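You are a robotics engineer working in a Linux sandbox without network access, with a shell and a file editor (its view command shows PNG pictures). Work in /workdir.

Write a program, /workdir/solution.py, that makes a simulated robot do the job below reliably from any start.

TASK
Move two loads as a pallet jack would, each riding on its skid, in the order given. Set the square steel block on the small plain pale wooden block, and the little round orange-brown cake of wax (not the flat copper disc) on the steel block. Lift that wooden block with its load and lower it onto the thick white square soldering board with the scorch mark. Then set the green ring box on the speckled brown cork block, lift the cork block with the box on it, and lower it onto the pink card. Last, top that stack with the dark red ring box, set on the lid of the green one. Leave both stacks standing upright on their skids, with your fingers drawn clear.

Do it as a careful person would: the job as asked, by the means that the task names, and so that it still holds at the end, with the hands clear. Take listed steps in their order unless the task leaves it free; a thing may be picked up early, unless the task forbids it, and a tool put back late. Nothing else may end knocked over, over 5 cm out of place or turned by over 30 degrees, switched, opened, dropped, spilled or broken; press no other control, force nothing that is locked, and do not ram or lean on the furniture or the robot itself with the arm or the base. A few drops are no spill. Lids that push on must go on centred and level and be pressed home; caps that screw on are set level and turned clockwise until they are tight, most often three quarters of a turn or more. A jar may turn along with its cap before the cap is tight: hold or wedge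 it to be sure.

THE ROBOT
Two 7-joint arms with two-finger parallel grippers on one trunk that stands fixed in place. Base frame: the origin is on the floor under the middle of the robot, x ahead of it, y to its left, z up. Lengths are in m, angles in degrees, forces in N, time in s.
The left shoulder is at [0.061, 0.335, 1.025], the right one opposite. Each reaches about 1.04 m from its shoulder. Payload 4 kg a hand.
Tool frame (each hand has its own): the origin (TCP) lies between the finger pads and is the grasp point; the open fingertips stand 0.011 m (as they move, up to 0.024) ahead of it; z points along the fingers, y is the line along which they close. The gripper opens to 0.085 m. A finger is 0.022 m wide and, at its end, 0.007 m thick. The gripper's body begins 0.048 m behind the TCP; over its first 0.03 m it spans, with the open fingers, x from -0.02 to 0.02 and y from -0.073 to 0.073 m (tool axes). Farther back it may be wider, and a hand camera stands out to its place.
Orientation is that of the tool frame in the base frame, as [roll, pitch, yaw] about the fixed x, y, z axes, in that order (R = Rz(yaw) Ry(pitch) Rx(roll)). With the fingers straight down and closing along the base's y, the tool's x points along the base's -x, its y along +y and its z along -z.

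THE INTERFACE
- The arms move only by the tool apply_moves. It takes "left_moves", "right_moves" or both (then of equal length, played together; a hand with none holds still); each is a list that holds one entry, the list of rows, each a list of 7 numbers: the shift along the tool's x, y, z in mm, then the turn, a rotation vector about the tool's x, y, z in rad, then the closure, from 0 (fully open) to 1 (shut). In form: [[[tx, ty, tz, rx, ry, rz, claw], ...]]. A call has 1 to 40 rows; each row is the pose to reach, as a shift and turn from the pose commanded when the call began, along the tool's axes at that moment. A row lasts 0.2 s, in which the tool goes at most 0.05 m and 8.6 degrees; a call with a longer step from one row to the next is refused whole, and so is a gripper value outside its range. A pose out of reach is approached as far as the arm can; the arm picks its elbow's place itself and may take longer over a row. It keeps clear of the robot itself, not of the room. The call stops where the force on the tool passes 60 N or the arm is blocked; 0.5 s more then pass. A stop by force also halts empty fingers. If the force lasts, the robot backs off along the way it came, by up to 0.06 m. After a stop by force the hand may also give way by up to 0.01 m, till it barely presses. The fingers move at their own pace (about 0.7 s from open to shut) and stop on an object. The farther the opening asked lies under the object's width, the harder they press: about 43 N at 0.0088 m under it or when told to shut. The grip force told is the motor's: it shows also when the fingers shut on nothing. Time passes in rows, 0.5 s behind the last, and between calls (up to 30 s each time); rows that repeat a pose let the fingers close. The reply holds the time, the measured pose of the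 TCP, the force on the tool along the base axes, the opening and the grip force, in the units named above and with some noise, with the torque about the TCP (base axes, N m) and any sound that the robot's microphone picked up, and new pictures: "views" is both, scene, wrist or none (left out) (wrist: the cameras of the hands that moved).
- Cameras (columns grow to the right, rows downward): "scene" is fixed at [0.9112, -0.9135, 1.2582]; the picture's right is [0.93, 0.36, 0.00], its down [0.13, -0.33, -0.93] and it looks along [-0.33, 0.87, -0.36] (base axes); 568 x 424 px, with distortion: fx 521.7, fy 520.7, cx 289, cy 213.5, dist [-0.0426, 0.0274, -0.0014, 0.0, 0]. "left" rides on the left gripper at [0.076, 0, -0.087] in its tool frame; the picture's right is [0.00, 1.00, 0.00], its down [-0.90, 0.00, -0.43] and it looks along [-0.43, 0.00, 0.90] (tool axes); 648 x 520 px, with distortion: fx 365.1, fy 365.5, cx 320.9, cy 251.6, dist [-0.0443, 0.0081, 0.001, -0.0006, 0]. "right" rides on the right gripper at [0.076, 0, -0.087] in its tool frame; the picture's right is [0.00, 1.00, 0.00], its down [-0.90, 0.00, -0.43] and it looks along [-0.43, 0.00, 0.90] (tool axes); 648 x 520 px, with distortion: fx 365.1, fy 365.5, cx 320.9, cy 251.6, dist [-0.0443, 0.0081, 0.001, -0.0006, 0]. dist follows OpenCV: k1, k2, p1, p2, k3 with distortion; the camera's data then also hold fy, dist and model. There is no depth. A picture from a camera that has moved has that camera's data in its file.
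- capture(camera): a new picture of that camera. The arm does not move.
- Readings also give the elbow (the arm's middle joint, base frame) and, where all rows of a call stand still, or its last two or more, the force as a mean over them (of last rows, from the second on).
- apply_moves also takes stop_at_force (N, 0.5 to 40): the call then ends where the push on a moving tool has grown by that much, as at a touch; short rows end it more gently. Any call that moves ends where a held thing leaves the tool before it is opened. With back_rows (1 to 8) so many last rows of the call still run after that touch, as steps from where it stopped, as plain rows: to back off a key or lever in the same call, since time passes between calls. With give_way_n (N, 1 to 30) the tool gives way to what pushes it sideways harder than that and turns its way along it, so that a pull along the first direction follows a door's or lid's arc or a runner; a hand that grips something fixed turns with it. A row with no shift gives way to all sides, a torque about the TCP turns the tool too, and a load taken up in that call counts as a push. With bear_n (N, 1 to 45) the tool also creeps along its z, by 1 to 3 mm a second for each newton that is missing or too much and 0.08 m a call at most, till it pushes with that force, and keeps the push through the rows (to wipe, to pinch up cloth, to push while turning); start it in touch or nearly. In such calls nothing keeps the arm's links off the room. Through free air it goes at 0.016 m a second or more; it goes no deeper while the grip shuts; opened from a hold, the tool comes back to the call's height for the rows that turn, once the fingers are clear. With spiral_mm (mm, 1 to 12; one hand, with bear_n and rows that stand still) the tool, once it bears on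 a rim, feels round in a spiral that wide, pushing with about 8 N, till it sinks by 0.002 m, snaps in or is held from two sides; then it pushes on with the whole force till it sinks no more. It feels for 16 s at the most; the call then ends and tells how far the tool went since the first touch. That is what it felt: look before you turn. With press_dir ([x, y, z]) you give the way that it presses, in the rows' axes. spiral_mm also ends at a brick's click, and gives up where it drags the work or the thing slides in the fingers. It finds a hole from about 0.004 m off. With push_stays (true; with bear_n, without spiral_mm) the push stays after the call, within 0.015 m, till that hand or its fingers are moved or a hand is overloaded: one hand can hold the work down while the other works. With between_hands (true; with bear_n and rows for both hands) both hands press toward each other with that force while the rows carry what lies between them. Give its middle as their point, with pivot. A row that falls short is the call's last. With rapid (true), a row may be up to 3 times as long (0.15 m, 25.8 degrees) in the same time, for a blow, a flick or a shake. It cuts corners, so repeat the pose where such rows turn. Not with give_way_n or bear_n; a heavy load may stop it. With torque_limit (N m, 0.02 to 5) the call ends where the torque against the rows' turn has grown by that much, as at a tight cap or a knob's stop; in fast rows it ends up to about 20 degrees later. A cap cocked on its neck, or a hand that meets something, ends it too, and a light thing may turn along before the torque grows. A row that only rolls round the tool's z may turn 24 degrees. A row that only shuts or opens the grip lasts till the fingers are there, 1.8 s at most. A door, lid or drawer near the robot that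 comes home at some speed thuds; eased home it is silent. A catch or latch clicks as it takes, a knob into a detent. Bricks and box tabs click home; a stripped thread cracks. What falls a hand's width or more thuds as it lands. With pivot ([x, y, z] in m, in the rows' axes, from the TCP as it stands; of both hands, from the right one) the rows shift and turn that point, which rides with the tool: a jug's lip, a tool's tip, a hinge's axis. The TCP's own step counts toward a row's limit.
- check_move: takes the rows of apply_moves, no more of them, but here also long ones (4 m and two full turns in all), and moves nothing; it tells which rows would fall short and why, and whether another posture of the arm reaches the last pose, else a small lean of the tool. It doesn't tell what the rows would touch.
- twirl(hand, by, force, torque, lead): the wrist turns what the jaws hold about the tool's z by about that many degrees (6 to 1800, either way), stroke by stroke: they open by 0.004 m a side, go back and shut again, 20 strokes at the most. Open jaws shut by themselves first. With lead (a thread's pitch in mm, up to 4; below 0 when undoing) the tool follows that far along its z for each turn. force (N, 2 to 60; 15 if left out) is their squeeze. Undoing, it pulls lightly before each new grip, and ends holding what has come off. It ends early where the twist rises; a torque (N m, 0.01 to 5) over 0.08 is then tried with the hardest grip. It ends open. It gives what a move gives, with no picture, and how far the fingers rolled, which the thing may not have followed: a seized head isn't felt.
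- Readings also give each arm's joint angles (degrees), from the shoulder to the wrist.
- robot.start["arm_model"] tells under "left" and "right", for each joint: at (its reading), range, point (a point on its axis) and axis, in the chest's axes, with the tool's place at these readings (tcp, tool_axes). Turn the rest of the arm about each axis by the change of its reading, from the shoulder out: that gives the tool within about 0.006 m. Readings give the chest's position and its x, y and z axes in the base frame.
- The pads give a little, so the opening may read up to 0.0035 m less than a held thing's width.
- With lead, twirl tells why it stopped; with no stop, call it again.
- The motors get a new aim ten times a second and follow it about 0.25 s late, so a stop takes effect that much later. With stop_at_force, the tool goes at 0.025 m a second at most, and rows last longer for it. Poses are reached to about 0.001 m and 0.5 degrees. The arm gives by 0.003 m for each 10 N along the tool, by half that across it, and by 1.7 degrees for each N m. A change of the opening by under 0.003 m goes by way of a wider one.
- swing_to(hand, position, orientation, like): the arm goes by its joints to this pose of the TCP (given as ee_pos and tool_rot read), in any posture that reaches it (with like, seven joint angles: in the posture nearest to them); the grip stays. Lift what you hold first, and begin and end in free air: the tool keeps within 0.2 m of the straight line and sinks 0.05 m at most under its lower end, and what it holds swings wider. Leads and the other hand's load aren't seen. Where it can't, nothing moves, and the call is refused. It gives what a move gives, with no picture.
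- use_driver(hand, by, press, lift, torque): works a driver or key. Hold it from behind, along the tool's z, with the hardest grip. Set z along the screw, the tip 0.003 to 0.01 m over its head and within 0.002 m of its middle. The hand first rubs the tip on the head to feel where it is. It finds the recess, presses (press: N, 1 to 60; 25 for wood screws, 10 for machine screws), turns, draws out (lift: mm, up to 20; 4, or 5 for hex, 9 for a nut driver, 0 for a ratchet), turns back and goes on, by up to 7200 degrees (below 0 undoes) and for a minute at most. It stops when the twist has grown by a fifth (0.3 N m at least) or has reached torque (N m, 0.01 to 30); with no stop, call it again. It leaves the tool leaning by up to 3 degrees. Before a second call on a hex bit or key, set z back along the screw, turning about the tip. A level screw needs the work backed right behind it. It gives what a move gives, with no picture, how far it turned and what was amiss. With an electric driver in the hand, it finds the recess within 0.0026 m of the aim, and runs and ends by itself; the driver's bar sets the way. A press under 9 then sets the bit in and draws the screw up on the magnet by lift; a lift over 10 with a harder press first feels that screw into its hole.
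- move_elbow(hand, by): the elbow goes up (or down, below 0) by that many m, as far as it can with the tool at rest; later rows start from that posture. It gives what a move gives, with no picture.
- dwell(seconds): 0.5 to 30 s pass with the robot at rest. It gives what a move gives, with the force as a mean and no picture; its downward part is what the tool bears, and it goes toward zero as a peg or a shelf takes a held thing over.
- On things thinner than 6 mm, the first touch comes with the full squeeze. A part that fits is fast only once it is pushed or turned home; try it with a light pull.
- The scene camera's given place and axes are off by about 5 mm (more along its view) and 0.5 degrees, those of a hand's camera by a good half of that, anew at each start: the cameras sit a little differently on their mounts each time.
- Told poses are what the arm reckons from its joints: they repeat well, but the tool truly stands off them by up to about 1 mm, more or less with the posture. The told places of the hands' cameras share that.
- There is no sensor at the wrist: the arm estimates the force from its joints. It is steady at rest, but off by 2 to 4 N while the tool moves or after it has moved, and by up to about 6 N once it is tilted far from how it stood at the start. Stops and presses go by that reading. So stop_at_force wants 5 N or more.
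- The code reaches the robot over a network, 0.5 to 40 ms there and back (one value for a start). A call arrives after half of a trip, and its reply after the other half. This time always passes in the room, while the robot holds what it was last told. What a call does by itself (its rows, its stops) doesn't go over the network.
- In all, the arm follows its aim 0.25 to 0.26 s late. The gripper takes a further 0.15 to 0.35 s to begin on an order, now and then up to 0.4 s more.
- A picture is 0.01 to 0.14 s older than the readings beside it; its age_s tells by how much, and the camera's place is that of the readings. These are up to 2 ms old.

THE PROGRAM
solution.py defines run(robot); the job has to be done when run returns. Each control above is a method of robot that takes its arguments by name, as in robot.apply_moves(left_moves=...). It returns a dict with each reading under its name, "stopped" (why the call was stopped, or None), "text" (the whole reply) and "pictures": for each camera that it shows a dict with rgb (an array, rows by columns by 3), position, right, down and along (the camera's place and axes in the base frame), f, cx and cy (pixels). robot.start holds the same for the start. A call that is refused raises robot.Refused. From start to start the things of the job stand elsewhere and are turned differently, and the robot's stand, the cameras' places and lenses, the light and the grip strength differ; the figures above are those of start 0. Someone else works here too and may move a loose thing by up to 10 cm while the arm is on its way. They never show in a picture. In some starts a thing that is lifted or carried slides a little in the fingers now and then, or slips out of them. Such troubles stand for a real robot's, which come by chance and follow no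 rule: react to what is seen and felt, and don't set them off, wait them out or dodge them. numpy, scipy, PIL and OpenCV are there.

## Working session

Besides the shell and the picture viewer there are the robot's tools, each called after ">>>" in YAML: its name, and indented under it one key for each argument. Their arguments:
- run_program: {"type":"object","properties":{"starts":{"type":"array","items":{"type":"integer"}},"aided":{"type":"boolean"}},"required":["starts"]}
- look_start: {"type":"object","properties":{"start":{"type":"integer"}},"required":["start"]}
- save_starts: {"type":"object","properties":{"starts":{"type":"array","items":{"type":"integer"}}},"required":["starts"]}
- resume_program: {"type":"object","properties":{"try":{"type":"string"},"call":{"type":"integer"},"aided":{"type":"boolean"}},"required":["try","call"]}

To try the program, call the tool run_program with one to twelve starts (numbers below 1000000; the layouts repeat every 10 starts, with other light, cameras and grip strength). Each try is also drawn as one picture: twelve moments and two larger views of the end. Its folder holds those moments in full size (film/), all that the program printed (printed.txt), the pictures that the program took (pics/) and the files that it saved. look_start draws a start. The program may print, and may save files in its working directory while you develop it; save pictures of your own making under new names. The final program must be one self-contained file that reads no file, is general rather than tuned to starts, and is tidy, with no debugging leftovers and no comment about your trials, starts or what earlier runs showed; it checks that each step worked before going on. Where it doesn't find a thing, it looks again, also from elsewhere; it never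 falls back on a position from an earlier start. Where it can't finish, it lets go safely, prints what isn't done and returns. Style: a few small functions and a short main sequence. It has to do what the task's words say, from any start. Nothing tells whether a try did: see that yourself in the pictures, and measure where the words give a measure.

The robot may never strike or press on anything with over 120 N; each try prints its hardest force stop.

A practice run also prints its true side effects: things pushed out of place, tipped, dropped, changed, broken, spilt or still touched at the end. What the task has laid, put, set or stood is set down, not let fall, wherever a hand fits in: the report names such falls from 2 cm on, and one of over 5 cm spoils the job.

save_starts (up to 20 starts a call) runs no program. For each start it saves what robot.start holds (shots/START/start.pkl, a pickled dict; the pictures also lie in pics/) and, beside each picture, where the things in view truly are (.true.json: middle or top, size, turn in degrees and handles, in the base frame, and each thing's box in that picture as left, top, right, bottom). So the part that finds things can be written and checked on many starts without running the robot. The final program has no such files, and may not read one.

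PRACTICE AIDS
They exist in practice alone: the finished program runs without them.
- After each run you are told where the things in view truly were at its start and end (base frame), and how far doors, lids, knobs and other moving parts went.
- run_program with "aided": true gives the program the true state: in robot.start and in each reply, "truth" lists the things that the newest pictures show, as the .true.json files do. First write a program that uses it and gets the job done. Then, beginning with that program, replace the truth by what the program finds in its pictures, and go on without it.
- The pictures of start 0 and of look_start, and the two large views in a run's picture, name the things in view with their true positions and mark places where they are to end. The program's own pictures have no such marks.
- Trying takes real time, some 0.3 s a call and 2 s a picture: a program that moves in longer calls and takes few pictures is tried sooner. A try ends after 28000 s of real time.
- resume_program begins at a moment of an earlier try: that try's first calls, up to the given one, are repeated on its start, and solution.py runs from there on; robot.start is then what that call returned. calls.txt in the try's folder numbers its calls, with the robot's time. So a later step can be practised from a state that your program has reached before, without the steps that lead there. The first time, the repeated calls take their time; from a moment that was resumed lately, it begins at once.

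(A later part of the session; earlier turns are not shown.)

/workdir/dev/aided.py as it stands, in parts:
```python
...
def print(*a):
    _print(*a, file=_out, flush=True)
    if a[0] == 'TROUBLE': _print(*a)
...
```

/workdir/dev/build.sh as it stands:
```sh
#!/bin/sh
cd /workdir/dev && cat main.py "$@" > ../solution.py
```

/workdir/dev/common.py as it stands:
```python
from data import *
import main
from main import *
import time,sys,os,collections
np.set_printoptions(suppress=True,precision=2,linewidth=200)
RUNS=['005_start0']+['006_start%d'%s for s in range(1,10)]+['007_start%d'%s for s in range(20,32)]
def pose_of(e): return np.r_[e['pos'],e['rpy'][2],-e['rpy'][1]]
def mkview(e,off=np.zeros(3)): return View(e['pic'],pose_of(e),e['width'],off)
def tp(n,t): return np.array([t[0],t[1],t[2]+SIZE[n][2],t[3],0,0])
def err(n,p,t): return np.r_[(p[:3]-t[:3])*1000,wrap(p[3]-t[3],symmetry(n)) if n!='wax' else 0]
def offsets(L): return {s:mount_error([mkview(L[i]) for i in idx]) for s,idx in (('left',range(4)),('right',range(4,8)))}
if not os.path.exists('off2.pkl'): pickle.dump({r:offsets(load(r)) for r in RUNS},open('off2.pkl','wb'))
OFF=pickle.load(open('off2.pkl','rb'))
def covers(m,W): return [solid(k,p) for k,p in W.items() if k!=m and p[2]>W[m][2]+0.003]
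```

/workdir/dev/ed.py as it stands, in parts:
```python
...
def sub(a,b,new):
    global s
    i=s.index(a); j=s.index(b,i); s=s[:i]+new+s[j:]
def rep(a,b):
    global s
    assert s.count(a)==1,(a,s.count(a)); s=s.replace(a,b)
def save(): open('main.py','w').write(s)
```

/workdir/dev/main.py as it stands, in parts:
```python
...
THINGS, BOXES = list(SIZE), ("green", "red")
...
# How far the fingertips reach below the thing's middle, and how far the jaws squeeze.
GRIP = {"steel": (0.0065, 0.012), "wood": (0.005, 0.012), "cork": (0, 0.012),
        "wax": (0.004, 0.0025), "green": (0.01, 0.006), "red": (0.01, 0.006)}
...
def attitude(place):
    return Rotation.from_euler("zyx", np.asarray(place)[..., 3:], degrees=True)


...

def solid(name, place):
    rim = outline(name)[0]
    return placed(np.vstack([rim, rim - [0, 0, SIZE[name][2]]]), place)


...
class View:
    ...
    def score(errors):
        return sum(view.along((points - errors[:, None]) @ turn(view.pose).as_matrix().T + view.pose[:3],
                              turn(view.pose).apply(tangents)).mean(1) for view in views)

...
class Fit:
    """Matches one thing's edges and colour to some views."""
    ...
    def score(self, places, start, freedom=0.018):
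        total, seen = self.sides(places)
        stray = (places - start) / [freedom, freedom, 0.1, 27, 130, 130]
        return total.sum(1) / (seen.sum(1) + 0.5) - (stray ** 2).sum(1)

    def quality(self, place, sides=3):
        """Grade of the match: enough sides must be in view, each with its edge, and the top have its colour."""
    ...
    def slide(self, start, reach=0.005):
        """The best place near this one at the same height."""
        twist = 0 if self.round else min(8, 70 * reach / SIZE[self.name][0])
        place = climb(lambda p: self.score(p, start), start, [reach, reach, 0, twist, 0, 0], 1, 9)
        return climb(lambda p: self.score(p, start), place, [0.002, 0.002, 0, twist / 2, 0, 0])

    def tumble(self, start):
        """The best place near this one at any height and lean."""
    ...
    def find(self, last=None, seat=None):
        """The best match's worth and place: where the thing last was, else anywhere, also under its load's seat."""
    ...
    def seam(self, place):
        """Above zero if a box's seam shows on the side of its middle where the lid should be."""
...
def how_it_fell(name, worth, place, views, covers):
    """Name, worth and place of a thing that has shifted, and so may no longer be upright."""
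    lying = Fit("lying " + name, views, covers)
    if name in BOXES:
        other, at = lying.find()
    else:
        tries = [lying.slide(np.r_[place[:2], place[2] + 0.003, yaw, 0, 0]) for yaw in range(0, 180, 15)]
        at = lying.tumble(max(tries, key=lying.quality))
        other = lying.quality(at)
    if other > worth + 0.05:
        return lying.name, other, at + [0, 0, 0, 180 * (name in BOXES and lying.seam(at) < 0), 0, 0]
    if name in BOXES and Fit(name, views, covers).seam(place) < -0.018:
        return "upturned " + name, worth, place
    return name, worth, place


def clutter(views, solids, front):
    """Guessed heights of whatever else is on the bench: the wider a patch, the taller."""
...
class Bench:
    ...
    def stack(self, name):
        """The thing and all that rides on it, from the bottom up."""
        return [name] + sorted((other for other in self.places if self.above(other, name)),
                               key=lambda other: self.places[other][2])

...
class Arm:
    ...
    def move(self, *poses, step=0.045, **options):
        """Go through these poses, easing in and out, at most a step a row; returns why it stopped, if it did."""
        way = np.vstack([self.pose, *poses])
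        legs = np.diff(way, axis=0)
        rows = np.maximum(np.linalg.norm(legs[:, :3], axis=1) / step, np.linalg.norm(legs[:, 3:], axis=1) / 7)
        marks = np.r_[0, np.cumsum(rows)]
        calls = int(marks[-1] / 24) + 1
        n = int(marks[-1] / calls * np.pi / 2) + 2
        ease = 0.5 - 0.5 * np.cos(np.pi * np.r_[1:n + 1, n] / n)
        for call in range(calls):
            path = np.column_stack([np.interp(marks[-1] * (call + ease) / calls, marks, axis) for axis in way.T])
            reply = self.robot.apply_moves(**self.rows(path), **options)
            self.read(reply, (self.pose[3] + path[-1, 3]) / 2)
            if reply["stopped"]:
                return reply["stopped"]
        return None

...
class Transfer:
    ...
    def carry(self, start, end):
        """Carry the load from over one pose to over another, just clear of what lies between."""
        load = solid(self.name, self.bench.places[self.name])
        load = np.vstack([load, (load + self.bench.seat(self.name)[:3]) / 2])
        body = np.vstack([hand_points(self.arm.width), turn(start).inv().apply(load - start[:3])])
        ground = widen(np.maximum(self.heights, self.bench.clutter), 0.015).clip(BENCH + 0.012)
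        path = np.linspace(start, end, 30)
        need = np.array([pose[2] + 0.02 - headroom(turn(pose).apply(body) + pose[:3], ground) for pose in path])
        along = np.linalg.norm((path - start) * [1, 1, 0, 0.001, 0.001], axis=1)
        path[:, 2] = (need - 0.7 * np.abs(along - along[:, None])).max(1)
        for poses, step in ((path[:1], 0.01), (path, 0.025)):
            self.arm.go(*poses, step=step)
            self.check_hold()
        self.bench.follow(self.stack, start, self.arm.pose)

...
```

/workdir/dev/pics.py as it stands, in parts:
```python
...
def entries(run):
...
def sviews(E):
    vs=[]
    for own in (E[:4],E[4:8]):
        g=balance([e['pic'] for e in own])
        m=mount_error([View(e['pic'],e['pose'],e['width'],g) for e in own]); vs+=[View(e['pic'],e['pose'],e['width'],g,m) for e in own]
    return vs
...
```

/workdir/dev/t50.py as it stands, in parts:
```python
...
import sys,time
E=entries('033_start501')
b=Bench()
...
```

```bash
cd /workdir/runs; for d in 010_start43 021_start239 021_start247 021_start270 027_start403 029_start405; do echo "=== $d"; awk '/PLAN/{plan=$0} {a[NR]=$0} /TROUBLE.*(left the tool|not in the fingers)/{print plan; print a[NR-3]; print a[NR-2]; print a[NR-1]; want=1} /LOCATE/{if(want){show=6;want=0}} show>0&&/found/{print; show--}' $d/debug.txt | cut -c1-230; done
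```

```text
=== 010_start43
 183.2 PLAN ['cork', 'green'] card right 0.085 [ 0.577  0.022  0.888 76.848 10.   ] [ 0.708 -0.288  0.89   0.352 10.   ]
 193.7   grade 31 green 0.41  err [-1.  -0.5  0. ] 0
 193.7    grip 0.0500 0.062 41.6 [-0.3, 0.2, 0.6]
 197.3    move r [ 0.577  0.022  0.92  77.1    9.9  ] off [-0.  -0.2 -0.8] F [0.4, 0.1, 0.0] w 0.0504 0.0  stopped in row 7 (right hand): the held thing left the tool; the commanded  
 224.8    found wax [ 0.801 -0.064  0.917 70.881  0.     0.   ] q 0.96 err [-0.1  0.9  0. ] 0
 224.8    found red [ 0.614 -0.337  0.889 77.503  0.     0.   ] q 0.61 err [-0.9  2.3  0. ] -0
 224.8    found green [ 0.577  0.024  0.919 77.723  0.     0.   ] q 0.35 err [-1.5 -0.5  0. ] 1
 224.8    found steel [ 0.799 -0.063  0.903 84.172  0.     0.   ] q 0.43 err [-0.6  2.1  0.5] -1
 224.8    found cork [ 0.577  0.023  0.883 77.743  0.     0.   ] q 0.56 err [0.8 2.3 0. ] 1
 224.8    found wood [  0.801  -0.061   0.884 174.897   0.      0.   ] q 0.39 err [-0.4  2.2  0. ] -0
=== 021_start239
  41.9 PLAN ['steel'] wood left 0.085 [  0.791   0.259   0.877 -14.829  25.   ] [  0.625   0.067   0.893 -35.984  25.   ]
  63.3    grip 0.0520 0.0638 40.7 [-1.6, 1.2, -0.1]
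  66.6    move l [  0.792   0.26    0.909 -15.1    25.   ] off [0.1 0.6 0. ] F [-1.7, 3.1, -6.8] w 0.0638 41.2   
  69.4    move l [  0.693   0.143   0.911 -27.7    25.2  ] off [68.2 76.1 -2.3] F [0.7, 1.6, 0.1] w 0.0524 0.0 zmax 0.913 stopped in row 12 (left hand): the held thing left the tool; the commanded  
  96.3    found wax [0.87  0.139 0.867 0.    0.    0.   ] q 0.66 err [0.1 0.1 0. ] -0
  96.3    found red [ 0.676 -0.376  0.889  8.906  0.     0.   ] q 0.60 err [-2.5  0.5  0. ] -0
  96.3    found green [ 0.601 -0.191  0.889 74.125  0.     0.   ] q 0.51 err [-2.2  0.9  0. ] 0
  96.3    found steel [ 0.758  0.211  0.872 70.429  0.     0.   ] q 0.66 err [0.2 0.2 0.5] 0
  96.3    found cork [  0.627  -0.046   0.883 175.795   0.      0.   ] q 0.62 err [-1.5  0.6  0. ] 1
  96.3    found wood [ 0.627  0.065  0.869 54.125  0.     0.   ] q 0.46 err [ 0.4 -0.   0. ] 0
 265.4 PLAN ['cork', 'green'] card right 0.085 [ 0.623 -0.046  0.89  -4.403 30.   ] [  0.824  -0.346   0.892 -29.397  30.   ]
 275.5   grade 52 green 0.27  err [-1.4  0.9  0. ] 0
 275.5    grip 0.0500 0.0619 40.8 [1.4, 1.2, 0.4]
 279.1    move r [ 0.623 -0.046  0.921 -4.2   30.1  ] off [-0.  -0.2 -0.2] F [1.9, 0.5, -0.9] w 0.0505 0.1  stopped in row 7 (right hand): the held thing left the tool; the commanded  
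 306.7    found wax [  0.851  -0.117   0.917 -65.189   0.      0.   ] q 0.80 err [ 0.8 -0.7  0. ] -0
 306.7    found red [ 0.676 -0.376  0.889  8.688  0.     0.   ] q 0.63 err [-2.4  0.4  0. ] -0
 306.7    found green [ 0.626 -0.046  0.919 86.472  0.     0.   ] q 0.37 err [-1.5  0.2  0. ] 0
 306.7    found steel [ 0.847 -0.116  0.903 -5.36   0.     0.   ] q 0.46 err [-2.6  0.   0.5] -0
 306.7    found cork [  0.626  -0.047   0.883 177.386   0.      0.   ] q 0.58 err [-2.  1.  0.] 0
 306.7    found wood [ 0.848 -0.114  0.884 -4.273  0.     0.   ] q 0.54 err [-1.5  0.1  0. ] -0
=== 021_start247
 108.4 PLAN ['wood', 'steel', 'wax'] board left 0.085 [ 0.664  0.284  0.876 36.641 35.   ] [ 0.748 -0.065  0.891 -4.035 35.   ]
 117.3    grip 0.0580 0.07 27.9 [0.0, 0.6, -0.4]
 120.7    move l [ 0.663  0.284  0.907 36.8   34.9  ] off [-0.8  0.5 -0.5] F [-1.7, 1.2, -8.6] w 0.07 28.0   
 126.4    move l [ 0.748 -0.065  0.91  -4.2   34.9  ] off [-0.8 -0.4 -1.2] F [-0.9, 2.2, -6.4] w 0.0641 17.2 zmax 0.923  
 164.1    found wax [ 0.751 -0.063  0.917  0.146  0.     0.   ] q 1.15 err [0.1 0.6 0. ] 0
 164.1    found red [ 0.523 -0.095  0.889 74.562  0.     0.   ] q 0.57 err [0.4 0.4 0. ] -0
 164.1    found green [ 0.584 -0.007  0.889  1.531  0.     0.   ] q 0.68 err [0.8 0.5 0. ] -0
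 164.1    found steel [ 0.752 -0.065  0.903 85.951  0.     0.   ] q 0.58 err [0.7 1.2 0.5] -0
 164.1    found cork [ 0.545  0.1    0.883 28.381  0.     0.   ] q 0.62 err [0.8 1.6 0. ] 0
 164.1    found wood [ 0.743 -0.031  0.884 -1.325  0.     0.   ] q 0.59 err [0.7 0.6 0. ] -0
 164.1 PLAN ['steel', 'wax'] None right 0.085 [ 0.748 -0.065  0.908 -4.049 30.   ] [ 0.574  0.223  0.877 30.    30.   ]
 191.4   grade 31 wax 1.08  err [-0.5 -0.1  0. ] 0
 191.4    grip 0.0520 0.0641 28.3 [-1.0, -2.4, 1.1]
 194.6    move r [ 0.749 -0.064  0.928 -4.5   30.   ] off [ 0.5  0.3 -0.5] F [0.7, -1.1, 1.8] w 0.0521 0.0   
 224.4    found wax [ 0.75  -0.062  0.917  0.146  0.     0.   ] q 1.17 err [0.1 0.8 0. ] 0
 224.4    found red [ 0.524 -0.095  0.889 74.781  0.     0.   ] q 0.60 err [0.6 0.2 0. ] -0
 224.4    found green [ 0.584 -0.007  0.889  1.312  0.     0.   ] q 0.71 err [0.9 0.5 0. ] -1
 224.4    found steel [ 0.751 -0.064  0.903 85.609  0.     0.   ] q 0.51 err [0.7 0.9 0.5] 1
 224.4    found cork [ 0.545  0.1    0.883 28.182  0.     0.   ] q 0.55 err [0.9 1.6 0. ] 0
 224.4    found wood [ 0.743 -0.031  0.884 -0.778  0.     0.   ] q 0.60 err [0.8 0.6 0. ] 0
 343.5 PLAN ['steel', 'wax'] wood left 0.085 [  0.577   0.228   0.874 -29.658   0.   ] [  0.578   0.346   0.89  -29.891   0.   ]
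 355.3    grip 0.0520 0.0641 27.9 [0.5, -0.8, 0.6]
 358.7    move l [  0.577   0.228   0.907 -29.6    -0.   ] off [ 0.2 -0.1  0.9] F [1.8, 1.0, -8.2] w 0.0641 27.6   
 361.1    move l [  0.578   0.34    0.91  -30.2     0.1  ] off [ 0.1 -5.8 -0.6] F [-0.5, 1.4, -1.5] w 0.0521 0.1 zmax 0.910 stopped in row 10 (left hand): the held thing left the tool; the commanded  
 388.6    found wax [ 0.58   0.271  0.886 -0.368  0.     0.   ] q 1.22 err [-0.2  1.4  0. ] -0
 388.6    found red [ 0.523 -0.095  0.889 75.     0.     0.   ] q 0.56 err [0.4 0.1 0. ] 0
 388.6    found green [ 0.583 -0.007  0.889  1.75   0.     0.   ] q 0.68 err [0.3 0.5 0. ] -0
 388.6    found steel [ 0.58   0.268  0.872 64.345  0.     0.   ] q 0.60 err [-0.   1.4  0.5] -1
 388.6    found cork [ 0.544  0.099  0.883 27.884  0.     0.   ] q 0.51 err [0.  1.5 0. ] -0
 388.6    found wood [  0.58    0.349   0.869 -25.406   0.      0.   ] q 0.54 err [-0.3  1.4  0. ] -0
=== 021_start270
 109.8 PLAN ['wood', 'steel', 'wax'] board right 0.085 [ 0.587  0.184  0.876 53.141 35.   ] [ 0.799 -0.067  0.891 -4.228 35.   ]
 120.6    grip 0.0580 0.0701 33.5 [1.2, -3.6, 0.6]
 123.8    move r [ 0.586  0.184  0.907 53.4   35.1  ] off [-1.1  0.3 -0.8] F [-0.8, -3.6, -8.0] w 0.0701 33.9   
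 126.5    move r [ 0.668  0.088  0.926 31.3   35.4  ] off [-131.   155.6   15.1] F [0.8, -1.8, -0.6] w 0.0583 0.0 zmax 0.926 stopped in row 12 (right hand): the held thing left the tool; the commanded 
 154.8    found wax [ 0.634  0.152  0.902 -0.609  0.     0.   ] q 1.04 err [-2.5  1.4  0. ] 0
 154.8    found red [ 0.615 -0.459  0.889 68.031  0.     0.   ] q 0.43 err [ 0.1 -2.3  0. ] -1
 154.8    found green [ 0.601 -0.151  0.889 50.438  0.     0.   ] q 0.50 err [ 1.3 -1.9  0. ] 0
 154.8    found steel [ 0.628  0.149  0.888 45.397  0.     0.   ] q 0.48 err [-1.6  1.1  0.5] 0
 154.8    found cork [ 0.601  0.028  0.883 22.685  0.     0.   ] q 0.48 err [ 2.  -1.5  0. ] -0
 154.8    found wood [ 0.617  0.152  0.869 44.266  0.     0.   ] q 0.43 err [-2.   1.4  0. ] 0
=== 027_start403
 535.5 PLAN ['cork', 'green'] card right 0.085 [  0.641   0.066   0.89  -29.901  30.   ] [ 0.708 -0.289  0.892  0.172 30.   ]
 546.7    grip 0.0500 0.0619 23.9 [-0.5, 1.7, 1.1]
 549.8    move r [  0.641   0.067   0.92  -29.8    30.1  ] off [ 0.3  0.8 -1.1] F [-0.2, 0.6, 0.0] w 0.0619 24.1   
 553.1    move r [  0.675  -0.113   0.936 -14.8    30.4  ] off [-33.2 175.8  14.5] F [-0.2, -2.4, 1.1] w 0.0508 1.0 zmax 0.941 stopped in row 14 (right hand): the held thing left the tool; the commanded 
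 580.3    found wax [  0.804  -0.06    0.917 -18.525   0.      0.   ] q 1.23 err [1.2 0.4 0. ] -0
 580.3    found red [ 0.622 -0.516  0.889 37.812  0.     0.   ] q 0.65 err [ 1.5 -0.1  0. ] 1
 580.3    found green [ 0.672 -0.113  0.889 80.465  0.     0.   ] q 0.31 err [-0.8  1.4 -3. ] -1 TILT 6
 580.3    found steel [  0.804  -0.06    0.903 -93.696   0.      0.   ] q 0.44 err [1.8 0.6 0.5] 0
 580.3    found cork [  0.666  -0.042   0.892 166.36   -8.418  -2.928] q 0.73 err [-1.3  1.4  1.3] 0 TILT 8
 580.3    found wood [ 0.804 -0.067  0.884 -3.881  0.     0.   ] q 0.30 err [ 2.5 -3.4  0. ] 0
=== 029_start405
 268.3 PLAN ['steel'] wood left 0.085 [  0.745   0.251   0.877 -37.437  20.   ] [  0.61    0.125   0.893 -77.266  20.   ]
 289.8   grade 10 steel 0.48  err [-0.4 -1.3  0.5] 1
 289.8    grip 0.0520 0.064 39.0 [-1.2, 2.6, 3.0]
 292.9    move l [  0.744   0.248   0.909 -37.3    20.2  ] off [-0.5 -1.  -0.1] F [0.9, 1.1, 0.2] w 0.0518 0.0   
 320.9    found wax [0.65  0.246 0.867 0.    0.    0.   ] q 0.70 err [0.  0.2 0. ] -0
 320.9    found red [ 0.571 -0.21   0.889 12.375  0.     0.   ] q 0.56 err [-1.6  2.1  0. ] 0
 320.9    found green [ 0.613 -0.333  0.889 18.469  0.     0.   ] q 0.67 err [-1.5  1.2  0. ] 0
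 320.9    found steel [ 0.746  0.248  0.872 53.589  0.     0.   ] q 0.58 err [0.  0.2 0.5] -0
 320.9    found cork [ 0.643  0.031  0.883 99.801  0.     0.   ] q 0.63 err [-0.5  2.4  0. ] -0
 320.9    found wood [ 0.61   0.122  0.869 12.625  0.     0.   ] q 0.51 err [-0.7  0.5  0. ] -0
 496.9 PLAN ['wood', 'steel', 'wax'] board right 0.085 [ 0.608  0.121  0.876 12.297 25.   ] [ 0.798 -0.064  0.891 -4.099 25.   ]
 511.6   grade 55 wax 1.06  err [-1.   0.6  0. ] -0
 511.6    grip 0.0580 0.0701 39.1 [-2.8, 3.2, 2.0]
 515.6    move r [ 0.609  0.12   0.918 12.2   25.2  ] off [ 1.  -1.1 -0.8] F [-2.0, 1.4, -0.6] w 0.0579 0.0  stopped in row 9 (right hand): the held thing left the tool; the commanded  
 544.0    found wax [ 0.611  0.121  0.902 -2.204  0.     0.   ] q 0.96 err [-0.6  1.7  0. ] -0
 544.0    found red [ 0.572 -0.21   0.889 12.375  0.     0.   ] q 0.55 err [-1.5  1.7  0. ] 0
 544.0    found green [ 0.613 -0.333  0.889 18.469  0.     0.   ] q 0.68 err [-1.5  1.2  0. ] 0
 544.0    found steel [ 0.611  0.12   0.888 12.283  0.     0.   ] q 0.54 err [-0.9  0.4  0.5] 0
 544.0    found cork [  0.623   0.011   0.883 150.      0.      0.   ] q 0.64 err [-0.7  0.7  0. ] 0
 544.0    found wood [ 0.61   0.124  0.869 12.734  0.     0.   ] q 0.44 err [-1.4  3.7  0. ] 1
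```

```bash
cd /workdir/dev; cat > t51.py <<'EOF'
from pics import *
import sys,time
E=entries('033_start501')
for i in (31,42,51,59):
    vs=sviews(E[i:i+8])
    f=Fit('green',vs)
    w,p=f.find(np.array([0.53,0.13,0.919,82,0,0]))
    print(i,'find %.2f'%w,p.round(3))
    l=Fit('lying green',vs); w,p=l.find(); print('   lying %.2f'%w,p.round(3))
    for yaw in (58,238):
      for lean in (-45,45):
        c=np.array([0.52,-0.066,0.883])
        R=Rotation.from_euler('ZY',[yaw,lean],degrees=True)
        s=np.r_[c+R.apply([0,0,0.018]),R.as_euler('zyx',degrees=True)]
        p=f.tumble(s); print('   ',yaw,lean,p.round(3),'q %.2f score %.2f seam %.3f'%(f.quality(p),f.score(p[None],p)[0],f.seam(p)), 'lean %.0f'%np.degrees(np.arccos(attitude(p).apply([0,0,1])[2])))
      break
EOF
python3 t51.py
```

```text
31 find 0.18 [ 0.52 -0.06  0.89 47.46  1.16 -3.44]
   lying 0.21 [ 0.52 -0.06  0.91 46.52 -3.14  1.12]
    58 -45 [  0.51  -0.07   0.9   60.34 -31.64  34.27] q 0.33 score 0.42 seam 0.115 lean 45
    58 45 [  0.53  -0.05   0.91  60.22  27.62 -44.33] q 0.24 score 0.32 seam 0.003 lean 51
42 find 0.26 [ 0.52 -0.06  0.9  47.77  4.17 -5.99]
   lying 0.25 [  0.52  -0.07   0.91  49.01   6.28 -11.84]
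    58 -45 [  0.51  -0.07   0.9   58.54 -27.08  34.94] q 0.36 score 0.45 seam 0.082 lean 43
    58 45 [  0.53  -0.05   0.91  64.35  30.68 -48.93] q 0.19 score 0.28 seam -0.043 lean 56
51 find 0.22 [ 0.52 -0.06  0.89 46.91  1.37 -4.66]
   lying 0.22 [ 0.52 -0.07  0.91 55.87  3.73 -3.51]
    58 -45 [  0.51  -0.07   0.9   61.35 -31.59  36.35] q 0.32 score 0.41 seam 0.094 lean 47
    58 45 [  0.53  -0.05   0.91  67.56  34.99 -48.93] q 0.24 score 0.32 seam 0.016 lean 57
59 find 0.15 [ 0.52 -0.07  0.91 64.91 -5.5  -2.19]
   lying 0.22 [ 0.52 -0.06  0.91 47.18 -3.35  0.75]
    58 -45 [  0.51  -0.07   0.9   59.31 -29.87  33.03] q 0.39 score 0.42 seam 0.125 lean 43
    58 45 [  0.53  -0.05   0.91  60.19  27.86 -44.34] q 0.24 score 0.32 seam 0.000 lean 51
```

```bash
cd /workdir/dev; grep -l "lsurveys" t*.py | while read f; do echo "== $f"; cat $f; done | head -120; ls ../runs | tr '\n' ' '
```

```text
== t16.py
from pics import *
# true card under the cork (last survey) and false card under the cork (first survey), for several colour rings
import itertools
def q(fit,place,rings,prior=2):
    total, seen = (a[0] for a in fit.sides(place[None]))
    match = (total / (seen + 0.05))[seen > 0.12]
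    if len(match) < 3: return (0,0,0)
    face = placed(np.vstack([outline(fit.name)[0] * s for s in rings]), place[None])
    right = sum(view.sample(clear * like, face).sum() for view, clear, like in fit.layers)
    shown = sum(view.sample(clear, face).sum() for view, clear, _ in fit.layers)
    return (min(1,(right+2)/(shown+2)/0.7)*(match.mean()+match.min())/2, right, shown)
for run in ['010_start4%d'%k for k in range(2,10)]:
    S=list(lsurveys(run))
    for i,E,W,tilt in (S[0],S[-1]):
        vs=sviews(E); cov=[solid(n,Fit(n,vs,covers(n,W)).slide(W[n])) for n in ('cork','green','red')]
        f=Fit('card',vs,cov); p=f.slide(np.r_[W['cork'][:2],0.855,W['cork'][3],0,0] if i==0 else W['card'])
        print(run,'false' if i==0 else 'true ',*[np.round(q(f,p,r),2) for r in ((0.3,0.55,0.75,0.85),(0.3,0.55,0.75,0.85,0.93))],err('card',p,W['card']) if i else '')
== t37.py
from pics import *
import main_v3
for run in sorted(os.path.basename(r) for r in glob.glob('../runs/%s_*'%sys.argv[1])):
    for i,S,T,tilt in list(lsurveys(run))[1:]:
        vs=[]
        for own in (S[:4],S[4:]):
            g=balance([e['pic'] for e in own]); m=mount_error([View(e['pic'],e['pose'],e['width'],g) for e in own]); vs+=[View(e['pic'],e['pose'],e['width'],g,m) for e in own]
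        c=Bench(); c.front=0.5; c.places={k:p.copy() for k,p in S[0]['places'].items()}; t=time.time(); c.locate(vs)
        bad={n:(1000*(p[:3]-T[kind(n)][:3])).round().tolist()+[tilt[kind(n)]] for n,p in c.places.items() if kind(n) in T and (np.abs(p[:3]-T[kind(n)][:3]).max()>0.006 or ' ' in n)}
        print(run,i,[s[0] for s in undone(c)],'missing',[n for n in THINGS if n not in map(kind,c.places)],bad,'%.0fs'%(time.time()-t),flush=True)
002_start5 003_start3 004_start13 005_start0 006_start1 006_start2 006_start3 006_start4 006_start5 006_start6 006_start7 006_start8 006_start9 007_start20 007_start21 007_start22 007_start23 007_start24 007_start25 007_start26 007_start27 007_start28 007_start29 007_start30 007_start31 008_start20 009_start40 009_start41 010_start42 010_start43 010_start44 010_start45 010_start46 010_start47 010_start48 010_start49 011_start50 011_start51 011_start52 011_start53 012_start54 012_start55 013_start50 013_start52 013_start53 013_start54 014_start50 014_start54 014_start56 015_start100 015_start101 015_start102 015_start103 015_start104 015_start105 015_start106 015_start107 015_start108 015_start109 021_start105 021_start107 021_start226 021_start239 021_start247 021_start249 021_start252 021_start270 022_start300 022_start301 022_start302 022_start303 022_start304 022_start305 022_start306 022_start307 022_start308 022_start309 023_start10319 023_start11322 023_start12327 023_start1310 023_start2311 023_start3312 023_start4313 023_start5314 023_start6315 023_start7316 023_start8317 023_start9318 024_start3312 025_start0 026_start400 026_start401 026_start402 026_start403 026_start404 026_start405 026_start407 026_start409 027_start403 028_start404 029_start405 030_start409 031_start403 032_start405 033_start500 033_start501 033_start502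 033_start503 033_start504 033_start505 033_start506 033_start507 033_start508 033_start509 
```

```bash
cd /workdir/dev; cat > t52.py <<'EOF'
from pics import *
import sys,time
E=entries('033_start501')
def tipped(place):
    for axis in np.array([(1,0,0),(0,1,0),(-1,0,0),(0,-1,0)]):
        lean = attitude(place) * Rotation.from_rotvec(40 * axis, degrees=True)
        yield np.r_[place[:3] + 0.018 * lean.apply([0, 0, 1]) - [0,0,0.014], lean.as_euler("zyx", degrees=True)]
for i in (31,42,51,59,88,99,107,116):
    vs=sviews(E[i:i+8])
    f=Fit('green',vs)
    w,p=f.find(np.array([0.53,0.13,0.919,82,0,0]) if i<80 else np.array([0.537,0.021,0.919,26,0,0]))
    print(i,'find %.2f'%w,p.round(3).tolist(),'seam %.3f'%f.seam(p))
    t=time.process_time()
    for s in tipped(p):
        p=f.tumble(s); print('   ',p.round(3).tolist(),'q %.2f score %.2f seam %.3f'%(f.quality(p),f.score(p[None],p)[0],f.seam(p)), 'lean %.0f'%np.degrees(np.arccos(attitude(p).apply([0,0,1])[2])))
    print('   %.1fs'%(time.process_time()-t))
EOF
python3 t52.py
```

```text
31 find 0.18 [0.524, -0.062, 0.893, 47.457, 1.157, -3.441] seam 0.003
    [0.53, -0.076, 0.889, 37.229, 29.369, 16.533] q 0.08 score 0.18 seam -0.014 lean 33
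    [0.53, -0.052, 0.905, 58.141, 26.913, -42.966] q 0.24 score 0.32 seam 0.004 lean 49
    [0.522, -0.056, 0.888, 43.055, -1.237, -44.87] q 0.14 score 0.22 seam 0.010 lean 45
    [0.511, -0.073, 0.896, 56.629, -29.788, 29.6] q 0.40 score 0.44 seam 0.076 lean 41
   3.9s
42 find 0.26 [0.524, -0.061, 0.898, 47.771, 4.175, -5.989] seam -0.004
    [0.531, -0.065, 0.897, 36.558, 40.476, 17.385] q 0.09 score 0.14 seam -0.039 lean 43
    [0.531, -0.053, 0.904, 59.921, 28.729, -43.403] q 0.18 score 0.28 seam -0.032 lean 50
    [0.512, -0.051, 0.898, 42.576, -36.213, -39.041] q 0.14 score 0.20 seam -0.030 lean 51
    [0.512, -0.074, 0.897, 56.959, -26.573, 34.01] q 0.38 score 0.45 seam 0.068 lean 42
   5.2s
51 find 0.22 [0.523, -0.061, 0.894, 46.912, 1.372, -4.659] seam -0.001
    [0.532, -0.069, 0.888, 39.822, 35.145, -0.888] q 0.08 score 0.19 seam -0.006 lean 35
    [0.529, -0.053, 0.905, 57.164, 26.161, -39.679] q 0.18 score 0.29 seam 0.022 lean 46
    [0.513, -0.052, 0.9, 42.28, -31.283, -36.473] q 0.12 score 0.17 seam -0.036 lean 47
    [0.511, -0.073, 0.896, 56.709, -29.433, 30.645] q 0.37 score 0.43 seam 0.084 lean 41
   4.8s
59 find 0.15 [0.519, -0.07, 0.912, 64.912, -5.498, -2.191] seam 0.014
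    [0.526, -0.073, 0.909, 61.312, 23.386, 11.188] q 0.12 score 0.18 seam 0.004 lean 26
    [0.53, -0.052, 0.906, 60.312, 27.94, -44.172] q 0.24 score 0.32 seam -0.000 lean 51
    [0.506, -0.063, 0.913, 58.515, -44.262, -25.203] q 0.10 score 0.25 seam 0.011 lean 50
    [0.508, -0.074, 0.896, 66.259, -32.903, 37.445] q 0.27 score 0.33 seam 0.026 lean 48
   4.0s
88 find 0.42 [0.524, 0.017, 0.926, 27.627, -15.186, 3.539] seam -0.089
    [0.522, 0.015, 0.929, 28.81, -23.708, 9.668] q 0.48 score 0.48 seam 0.219 lean 25
    [0.527, 0.017, 0.92, 27.417, 0.282, -1.878] q 0.28 score 0.38 seam 0.158 lean 2
    [0.514, 0.029, 0.932, 11.124, -32.271, -40.066] q 0.21 score 0.30 seam 0.022 lean 50
    [0.512, 0.009, 0.93, 44.716, -47.524, 37.174] q 0.19 score 0.32 seam -0.050 lean 57
   4.1s
99 find 0.29 [0.523, 0.018, 0.923, 27.521, -15.189, 4.925] seam -0.148
    [0.523, 0.011, 0.929, 31.294, -18.816, 21.5] q 0.41 score 0.43 seam 0.005 lean 28
    [0.53, 0.021, 0.929, 27.308, 9.869, -6.837] q 0.24 score 0.36 seam -0.000 lean 12
    [0.514, 0.029, 0.933, 14.019, -31.97, -37.996] q 0.26 score 0.36 seam 0.007 lean 48
    [0.515, 0.014, 0.929, 37.992, -39.763, 17.829] q 0.29 score 0.38 seam -0.139 lean 43
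   3.9s
107 find 0.40 [0.524, 0.015, 0.925, 26.761, -12.625, 6.65] seam -0.155
    [0.524, 0.015, 0.925, 27.873, -12.603, 7.448] q 0.39 score 0.47 seam -0.139 lean 15
    [0.531, 0.018, 0.921, 27.394, 12.826, -7.146] q 0.32 score 0.37 seam -0.000 lean 15
    [0.518, 0.028, 0.928, 13.187, -30.298, -35.027] q 0.22 score 0.27 seam -0.040 lean 45
    [0.516, 0.009, 0.917, 38.951, -43.537, 19.417] q 0.29 score 0.32 seam -0.192 lean 47
   4.2s
116 find 0.49 [0.523, 0.015, 0.928, 28.132, -23.82, 8.216] seam 0.248
    [0.522, 0.015, 0.929, 29.54, -23.876, 10.5] q 0.47 score 0.48 seam 0.238 lean 26
    [0.526, 0.017, 0.929, 28.794, -15.579, 2.934] q 0.42 score 0.45 seam -0.061 lean 16
    [0.516, 0.022, 0.942, 8.242, -34.955, -35.807] q 0.27 score 0.33 seam -0.031 lean 48
    [0.507, 0.009, 0.927, 52.494, -56.737, 44.439] q 0.14 score 0.31 seam -0.000 lean 67
   4.6s
```

```bash
cd /workdir/dev; cat > t53.py <<'EOF'
from pics import *
import sys,time
E=entries('033_start501')
def tipped(place):
    for yaw in place[3] + np.arange(0, 360, 90):
        lean = Rotation.from_euler("yz", [40, yaw], degrees=True)
        yield np.r_[place[:3] + lean.apply([0, 0, 0.02]) - [0, 0, 0.02], lean.as_euler("zyx", degrees=True)]
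for i in (31,42,51,59,88,99,107,116):
    vs=sviews(E[i:i+8])
    f=Fit('lying green',vs)
    w,p=f.find()
    print(i,'find %.2f'%w,p.round(3).tolist(),'seam %.3f'%f.seam(p))
    t=time.process_time()
    for s in tipped(p):
        p=f.tumble(s); print('   ',p.round(3).tolist(),'q %.2f score %.2f seam %.3f'%(f.quality(p),f.score(p[None],p)[0],f.seam(p)), 'lean %.0f'%np.degrees(np.arccos(attitude(p).apply([0,0,1])[2])))
EOF
python3 t53.py
```

```text
31 find 0.21 [0.524, -0.059, 0.911, 46.52, -3.137, 1.123] seam 0.018
    [0.533, -0.05, 0.9, 55.802, 26.222, -39.752] q 0.43 score 0.49 seam -0.087 lean 46
    [0.513, -0.051, 0.896, 126.076, -20.396, -43.601] q 0.10 score 0.17 seam 0.010 lean 47
    [0.511, -0.072, 0.9, -124.918, -26.833, 29.582] q 0.31 score 0.37 seam 0.007 lean 39
    [0.535, -0.069, 0.905, -48.41, 35.868, 12.299] q 0.09 score 0.16 seam 0.050 lean 38
42 find 0.25 [0.517, -0.069, 0.905, 49.011, 6.28, -11.835] seam 0.028
    [0.533, -0.05, 0.899, 56.563, 27.291, -39.592] q 0.38 score 0.45 seam -0.049 lean 47
    [0.505, -0.062, 0.891, 131.118, -29.737, -14.515] q 0.16 score 0.19 seam -0.009 lean 33
    [0.508, -0.078, 0.893, -122.196, -26.052, 35.887] q 0.27 score 0.39 seam 0.008 lean 43
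    [0.527, -0.072, 0.912, -44.025, 17.118, 22.089] q 0.15 score 0.22 seam 0.002 lean 28
51 find 0.22 [0.517, -0.071, 0.909, 55.866, 3.735, -3.513] seam -0.023
    [0.533, -0.05, 0.899, 57.319, 27.833, -39.484] q 0.39 score 0.45 seam -0.072 lean 47
    [0.501, -0.063, 0.895, 137.913, -38.532, -16.204] q 0.15 score 0.25 seam -0.015 lean 41
    [0.506, -0.078, 0.892, -118.523, -31.028, 36.787] q 0.27 score 0.39 seam 0.015 lean 47
    [0.532, -0.074, 0.907, -42.148, 31.534, 23.429] q 0.14 score 0.19 seam 0.048 lean 39
59 find 0.22 [0.524, -0.059, 0.911, 47.181, -3.347, 0.746] seam 0.022
    [0.532, -0.05, 0.9, 55.951, 25.798, -39.53] q 0.41 score 0.48 seam -0.085 lean 46
    [0.513, -0.05, 0.895, 127.404, -17.814, -44.122] q 0.09 score 0.16 seam 0.015 lean 47
    [0.511, -0.072, 0.9, -124.442, -26.919, 29.966] q 0.31 score 0.36 seam 0.006 lean 39
    [0.528, -0.073, 0.913, -48.253, 18.239, 24.014] q 0.10 score 0.17 seam 0.001 lean 30
88 find 0.32 [0.518, 0.013, 0.926, 28.563, -21.126, 7.813] seam 0.000
    [0.542, 0.025, 0.926, 34.855, 30.649, -35.517] q 0.23 score 0.29 seam 0.199 lean 46
    [0.516, 0.022, 0.931, 113.62, -24.433, -8.346] q 0.19 score 0.32 seam 0.000 lean 26
    [0.514, 0.01, 0.923, -148.245, -27.65, 13.342] q 0.26 score 0.40 seam 0.001 lean 30
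    [0.533, -0.001, 0.92, -68.299, 4.38, 30.817] q 0.18 score 0.29 seam 0.022 lean 31
99 find 0.22 [0.529, 0.012, 0.938, 29.5, 0.0, 0.0] seam 0.002
    [0.541, 0.027, 0.935, 34.699, 35.443, -23.201] q 0.13 score 0.31 seam 0.197 lean 42
    [0.516, 0.024, 0.934, 112.644, -28.002, -16.662] q 0.22 score 0.39 seam 0.004 lean 32
    [0.514, 0.011, 0.924, -147.928, -29.719, 14.828] q 0.28 score 0.45 seam -0.000 lean 33
    [0.533, -0.005, 0.921, -67.638, 3.861, 36.864] q 0.21 score 0.34 seam 0.113 lean 37
107 find 0.29 [0.517, 0.012, 0.925, 27.423, -20.819, 8.807] seam 0.001
    [0.541, 0.023, 0.925, 33.383, 31.939, -25.701] q 0.26 score 0.32 seam 0.179 lean 40
    [0.522, 0.022, 0.925, 116.035, -13.61, 4.53] q 0.25 score 0.40 seam 0.007 lean 14
    [0.516, 0.011, 0.925, -149.781, -26.749, 13.251] q 0.29 score 0.43 seam -0.003 lean 30
    [0.532, -0.0, 0.922, -68.129, 4.007, 31.6] q 0.20 score 0.32 seam 0.066 lean 32
116 find 0.30 [0.518, 0.013, 0.926, 28.165, -21.163, 8.153] seam 0.000
    [0.534, 0.021, 0.936, 28.994, 22.386, -12.361] q 0.22 score 0.33 seam 0.010 lean 25
    [0.518, 0.03, 0.923, 114.361, -23.544, -19.315] q 0.16 score 0.30 seam 0.070 lean 30
    [0.513, 0.01, 0.923, -147.284, -29.321, 14.794] q 0.26 score 0.39 seam -0.001 lean 33
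    [0.534, -0.002, 0.92, -69.082, 6.42, 35.477] q 0.19 score 0.29 seam 0.010 lean 36
```

```bash
cd /workdir/dev && cat > e91.py <<'EOF'
from ed import *
rep('''def solid(name, place):
''','''def tipped(place):
    """Four places of a box near this level one, each tipped halfway over one of its edges."""
    leans = Rotation.from_euler("yz", [[40, place[3] + turned] for turned in range(0, 360, 90)], degrees=True)
    return np.c_[place[:3] + leans.apply([0, 0, 0.02]) - [0, 0, 0.02], leans.as_euler("zyx", degrees=True)]


def solid(name, place):
''')
sub('''    if name in BOXES:
        other, at = lying.find()''','''    return name, worth, place


def clutter''','''    if name in BOXES:
        at = lying.find()[1]
        at = max(at, *map(lying.tumble, tipped(at)), key=lying.quality)
    else:
        tries = [lying.slide(np.r_[place[:2], place[2] + 0.003, yaw, 0, 0]) for yaw in range(0, 180, 15)]
        at = lying.tumble(max(tries, key=lying.quality))
    if (other := lying.quality(at)) > worth + 0.05:
        return lying.name, other, at + [0, 0, 0, 180 * (name in BOXES and lying.seam(at) < 0), 0, 0]
    if name in BOXES and np.hypot(*place[4:]) < 9 and Fit(name, views, covers).seam(place) < -0.018:
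        return "upturned " + name, worth, place
''')
rep('"cork": (0, 0.012),','"cork": (0, 0.0095),')
rep('''        for call in range(calls):
''','''        held = self.holding
        for call in range(calls):
''')
rep('''            if reply["stopped"]:
                return reply["stopped"]
''','''            if reply["stopped"] or held and not self.holding:
                return reply["stopped"] or "the load slipped out"
''')
rep('''        """Carry the load from over one pose to over another, just clear of what lies between."""''',
    '''        """Carry the load from over one pose to over another, just clear of what lies between; a stack slowly."""''')
rep('''(path, 0.025)):''','''(path, 0.005 if self.stack[1:] else 0.025)):''')
save()
EOF
cat ed.py; python3 e91.py; diff main_v6.py main.py; awk 'length>120' main.py
```

```text
s=open('main.py').read()
def sub(a,b,new):
    global s
    i=s.index(a); j=s.index(b,i); s=s[:i]+new+s[j:]
def rep(a,b):
    global s
    assert s.count(a)==1,(a,s.count(a)); s=s.replace(a,b)
def save(): open('main.py','w').write(s)
43c43
< GRIP = {"steel": (0.0065, 0.012), "wood": (0.005, 0.012), "cork": (0, 0.012),
---
> GRIP = {"steel": (0.0065, 0.012), "wood": (0.005, 0.012), "cork": (0, 0.0095),
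104a105,110
> def tipped(place):
>     """Four places of a box near this level one, each tipped halfway over one of its edges."""
>     leans = Rotation.from_euler("yz", [[40, place[3] + turned] for turned in range(0, 360, 90)], degrees=True)
>     return np.c_[place[:3] + leans.apply([0, 0, 0.02]) - [0, 0, 0.02], leans.as_euler("zyx", degrees=True)]
> 
> 
377c383,384
<         other, at = lying.find()
---
>         at = lying.find()[1]
>         at = max(at, *map(lying.tumble, tipped(at)), key=lying.quality)
381,382c388
<         other = lying.quality(at)
<     if other > worth + 0.05:
---
>     if (other := lying.quality(at)) > worth + 0.05:
384c390
<     if name in BOXES and Fit(name, views, covers).seam(place) < -0.018:
---
>     if name in BOXES and np.hypot(*place[4:]) < 9 and Fit(name, views, covers).seam(place) < -0.018:
535a542
>         held = self.holding
540,541c547,548
<             if reply["stopped"]:
<                 return reply["stopped"]
---
>             if reply["stopped"] or held and not self.holding:
>                 return reply["stopped"] or "the load slipped out"
736c743
<         """Carry the load from over one pose to over another, just clear of what lies between."""
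---
>         """Carry the load from over one pose to over another, just clear of what lies between; a stack slowly."""
745c752
<         for poses, step in ((path[:1], 0.01), (path, 0.025)):
---
>         for poses, step in ((path[:1], 0.01), (path, 0.005 if self.stack[1:] else 0.025)):
```

```bash
cd /workdir/dev && ./build.sh hooks.py; (for r in 013 014; do python3 t37.py $r; done > r1.txt 2>&1 &) ; sleep 1; echo started
```

```text
started
```

>>> resume_program:
  try: "033_start501"
  call: 134
  aided: true

```text
start 501: the program ran to its end; ended at 1200 s after 354 calls; force stops 0; side effects: none; picture: runs/034_start501/film.png
truly, at the start (base frame, m): steel bench block middle [0.542, 0.421, 0.862], turned 130.0 degrees; wooden block middle [0.671, 0.286, 0.861], turned -16.0 degrees; beeswax cake middle [0.825, 0.117, 0.86], turned -161.0 degrees; steel bench block top [0.542, 0.421, 0.872], turned 122.0 degrees; soldering board top [0.751, -0.065, 0.868], turned -90.0 degrees; ring box middle [0.653, -0.371, 0.865], turned 14.0 degrees; sanding block middle [0.53, 0.128, 0.868], turned 82.0 degrees; index card middle [0.553, -0.13, 0.854], turned -26.0 degrees; ring box middle [0.641, -0.508, 0.865], turned 85.0 degrees; green ring box lid middle [0.653, -0.371, 0.885], turned to -0.0 degrees (shut 0.0, open 95.0); copper blank middle [0.57, -0.41, 0.854], turned -90.0 degrees; small cup middle [0.736, 0.132, 0.866], turned -90.0 degrees; slate tile middle [0.742, -0.078, 0.855], turned -96.0 degrees; soldering board middle [0.751, -0.065, 0.862], turned -94.0 degrees; red ring box lid middle [0.641, -0.508, 0.885], turned to -0.0 degrees (shut 0.0, open 95.0); polishing point middle [0.759, 0.1, 0.86], turned -82.0 degrees
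truly, at the end (base frame, m): steel bench block middle [0.749, -0.062, 0.893], turned 86.0 degrees; wooden block middle [0.751, -0.063, 0.876], turned -4.0 degrees; beeswax cake middle [0.75, -0.057, 0.91], turned -160.0 degrees; steel bench block top [0.749, -0.062, 0.903], turned 78.0 degrees; soldering board top [0.751, -0.065, 0.868], turned -90.0 degrees; ring box middle [0.551, -0.13, 0.897], turned -114.0 degrees; sanding block middle [0.553, -0.131, 0.87], turned 157.0 degrees; index card middle [0.552, -0.13, 0.854], turned -23.0 degrees; ring box middle [0.551, -0.128, 0.933], turned 67.0 degrees; green ring box lid middle [0.551, -0.13, 0.917], turned to -0.0 degrees (shut 0.0, open 95.0); copper blank middle [0.57, -0.41, 0.854], turned -90.0 degrees; red ring box lid middle [0.551, -0.128, 0.953], turned to -0.0 degrees (shut 0.0, open 95.0); copper tongs middle [0.541, -0.645, 0.858], turned -90.0 degrees; tongs leg middle [0.56, -0.639, 0.858], turned to -0.0 degrees (shut 0.0, open 10.0); quench bowl middle [0.76, -0.44, 0.878], turned -90.0 degrees; bottle cap middle [0.7, -0.705, 0.979], turned -90.0 degrees
truly, parts that move: green ring box lid turns from 0 (shut) to 95 (open) degrees: -0 at the start, -0 to 0.7 on the way, -0 at the end; red ring box lid turns from 0 (shut) to 95 (open) degrees: -0 at the start, -0 to -0 on the way, -0 at the end; tongs leg turns from 0 (shut) to 10 (open) degrees: -0 at the start, -0 to -0 on the way, -0 at the end; findings box catch turns from 0 (shut) to 80 (open) degrees: -0 at the start, -0 to -0 on the way, -0 at the end; igniter button slides from 0 (shut) to 5 (open) mm: -0 at the start, -0 to -0 on the way, -0 at the end; findings box lid turns from 0 (shut) to 100 (open) degrees: -0 at the start,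 -0 to -0 on the way, -0 at the end; gas slider slides from 0 (shut) to 8 (open) mm: 0 at the start, 0 to 0 on the way, 0 at the end
Looking again: the steel has been set aside first.
Looking again: the wood has been set aside first.
Looking again: the right hand did not arrive: stopped in row 16 (right hand): the held thing left the tool; the commanded pose is now the measured one.
Looking again: the lying green is not as it should be.
Looking again: the lying green is not as it should be.
Looking again: the lying green is not as it should be.
Looking again: the lying green is not as it should be.
Looking again: the lying green has been set aside first.
Both stacks stand in place.
```

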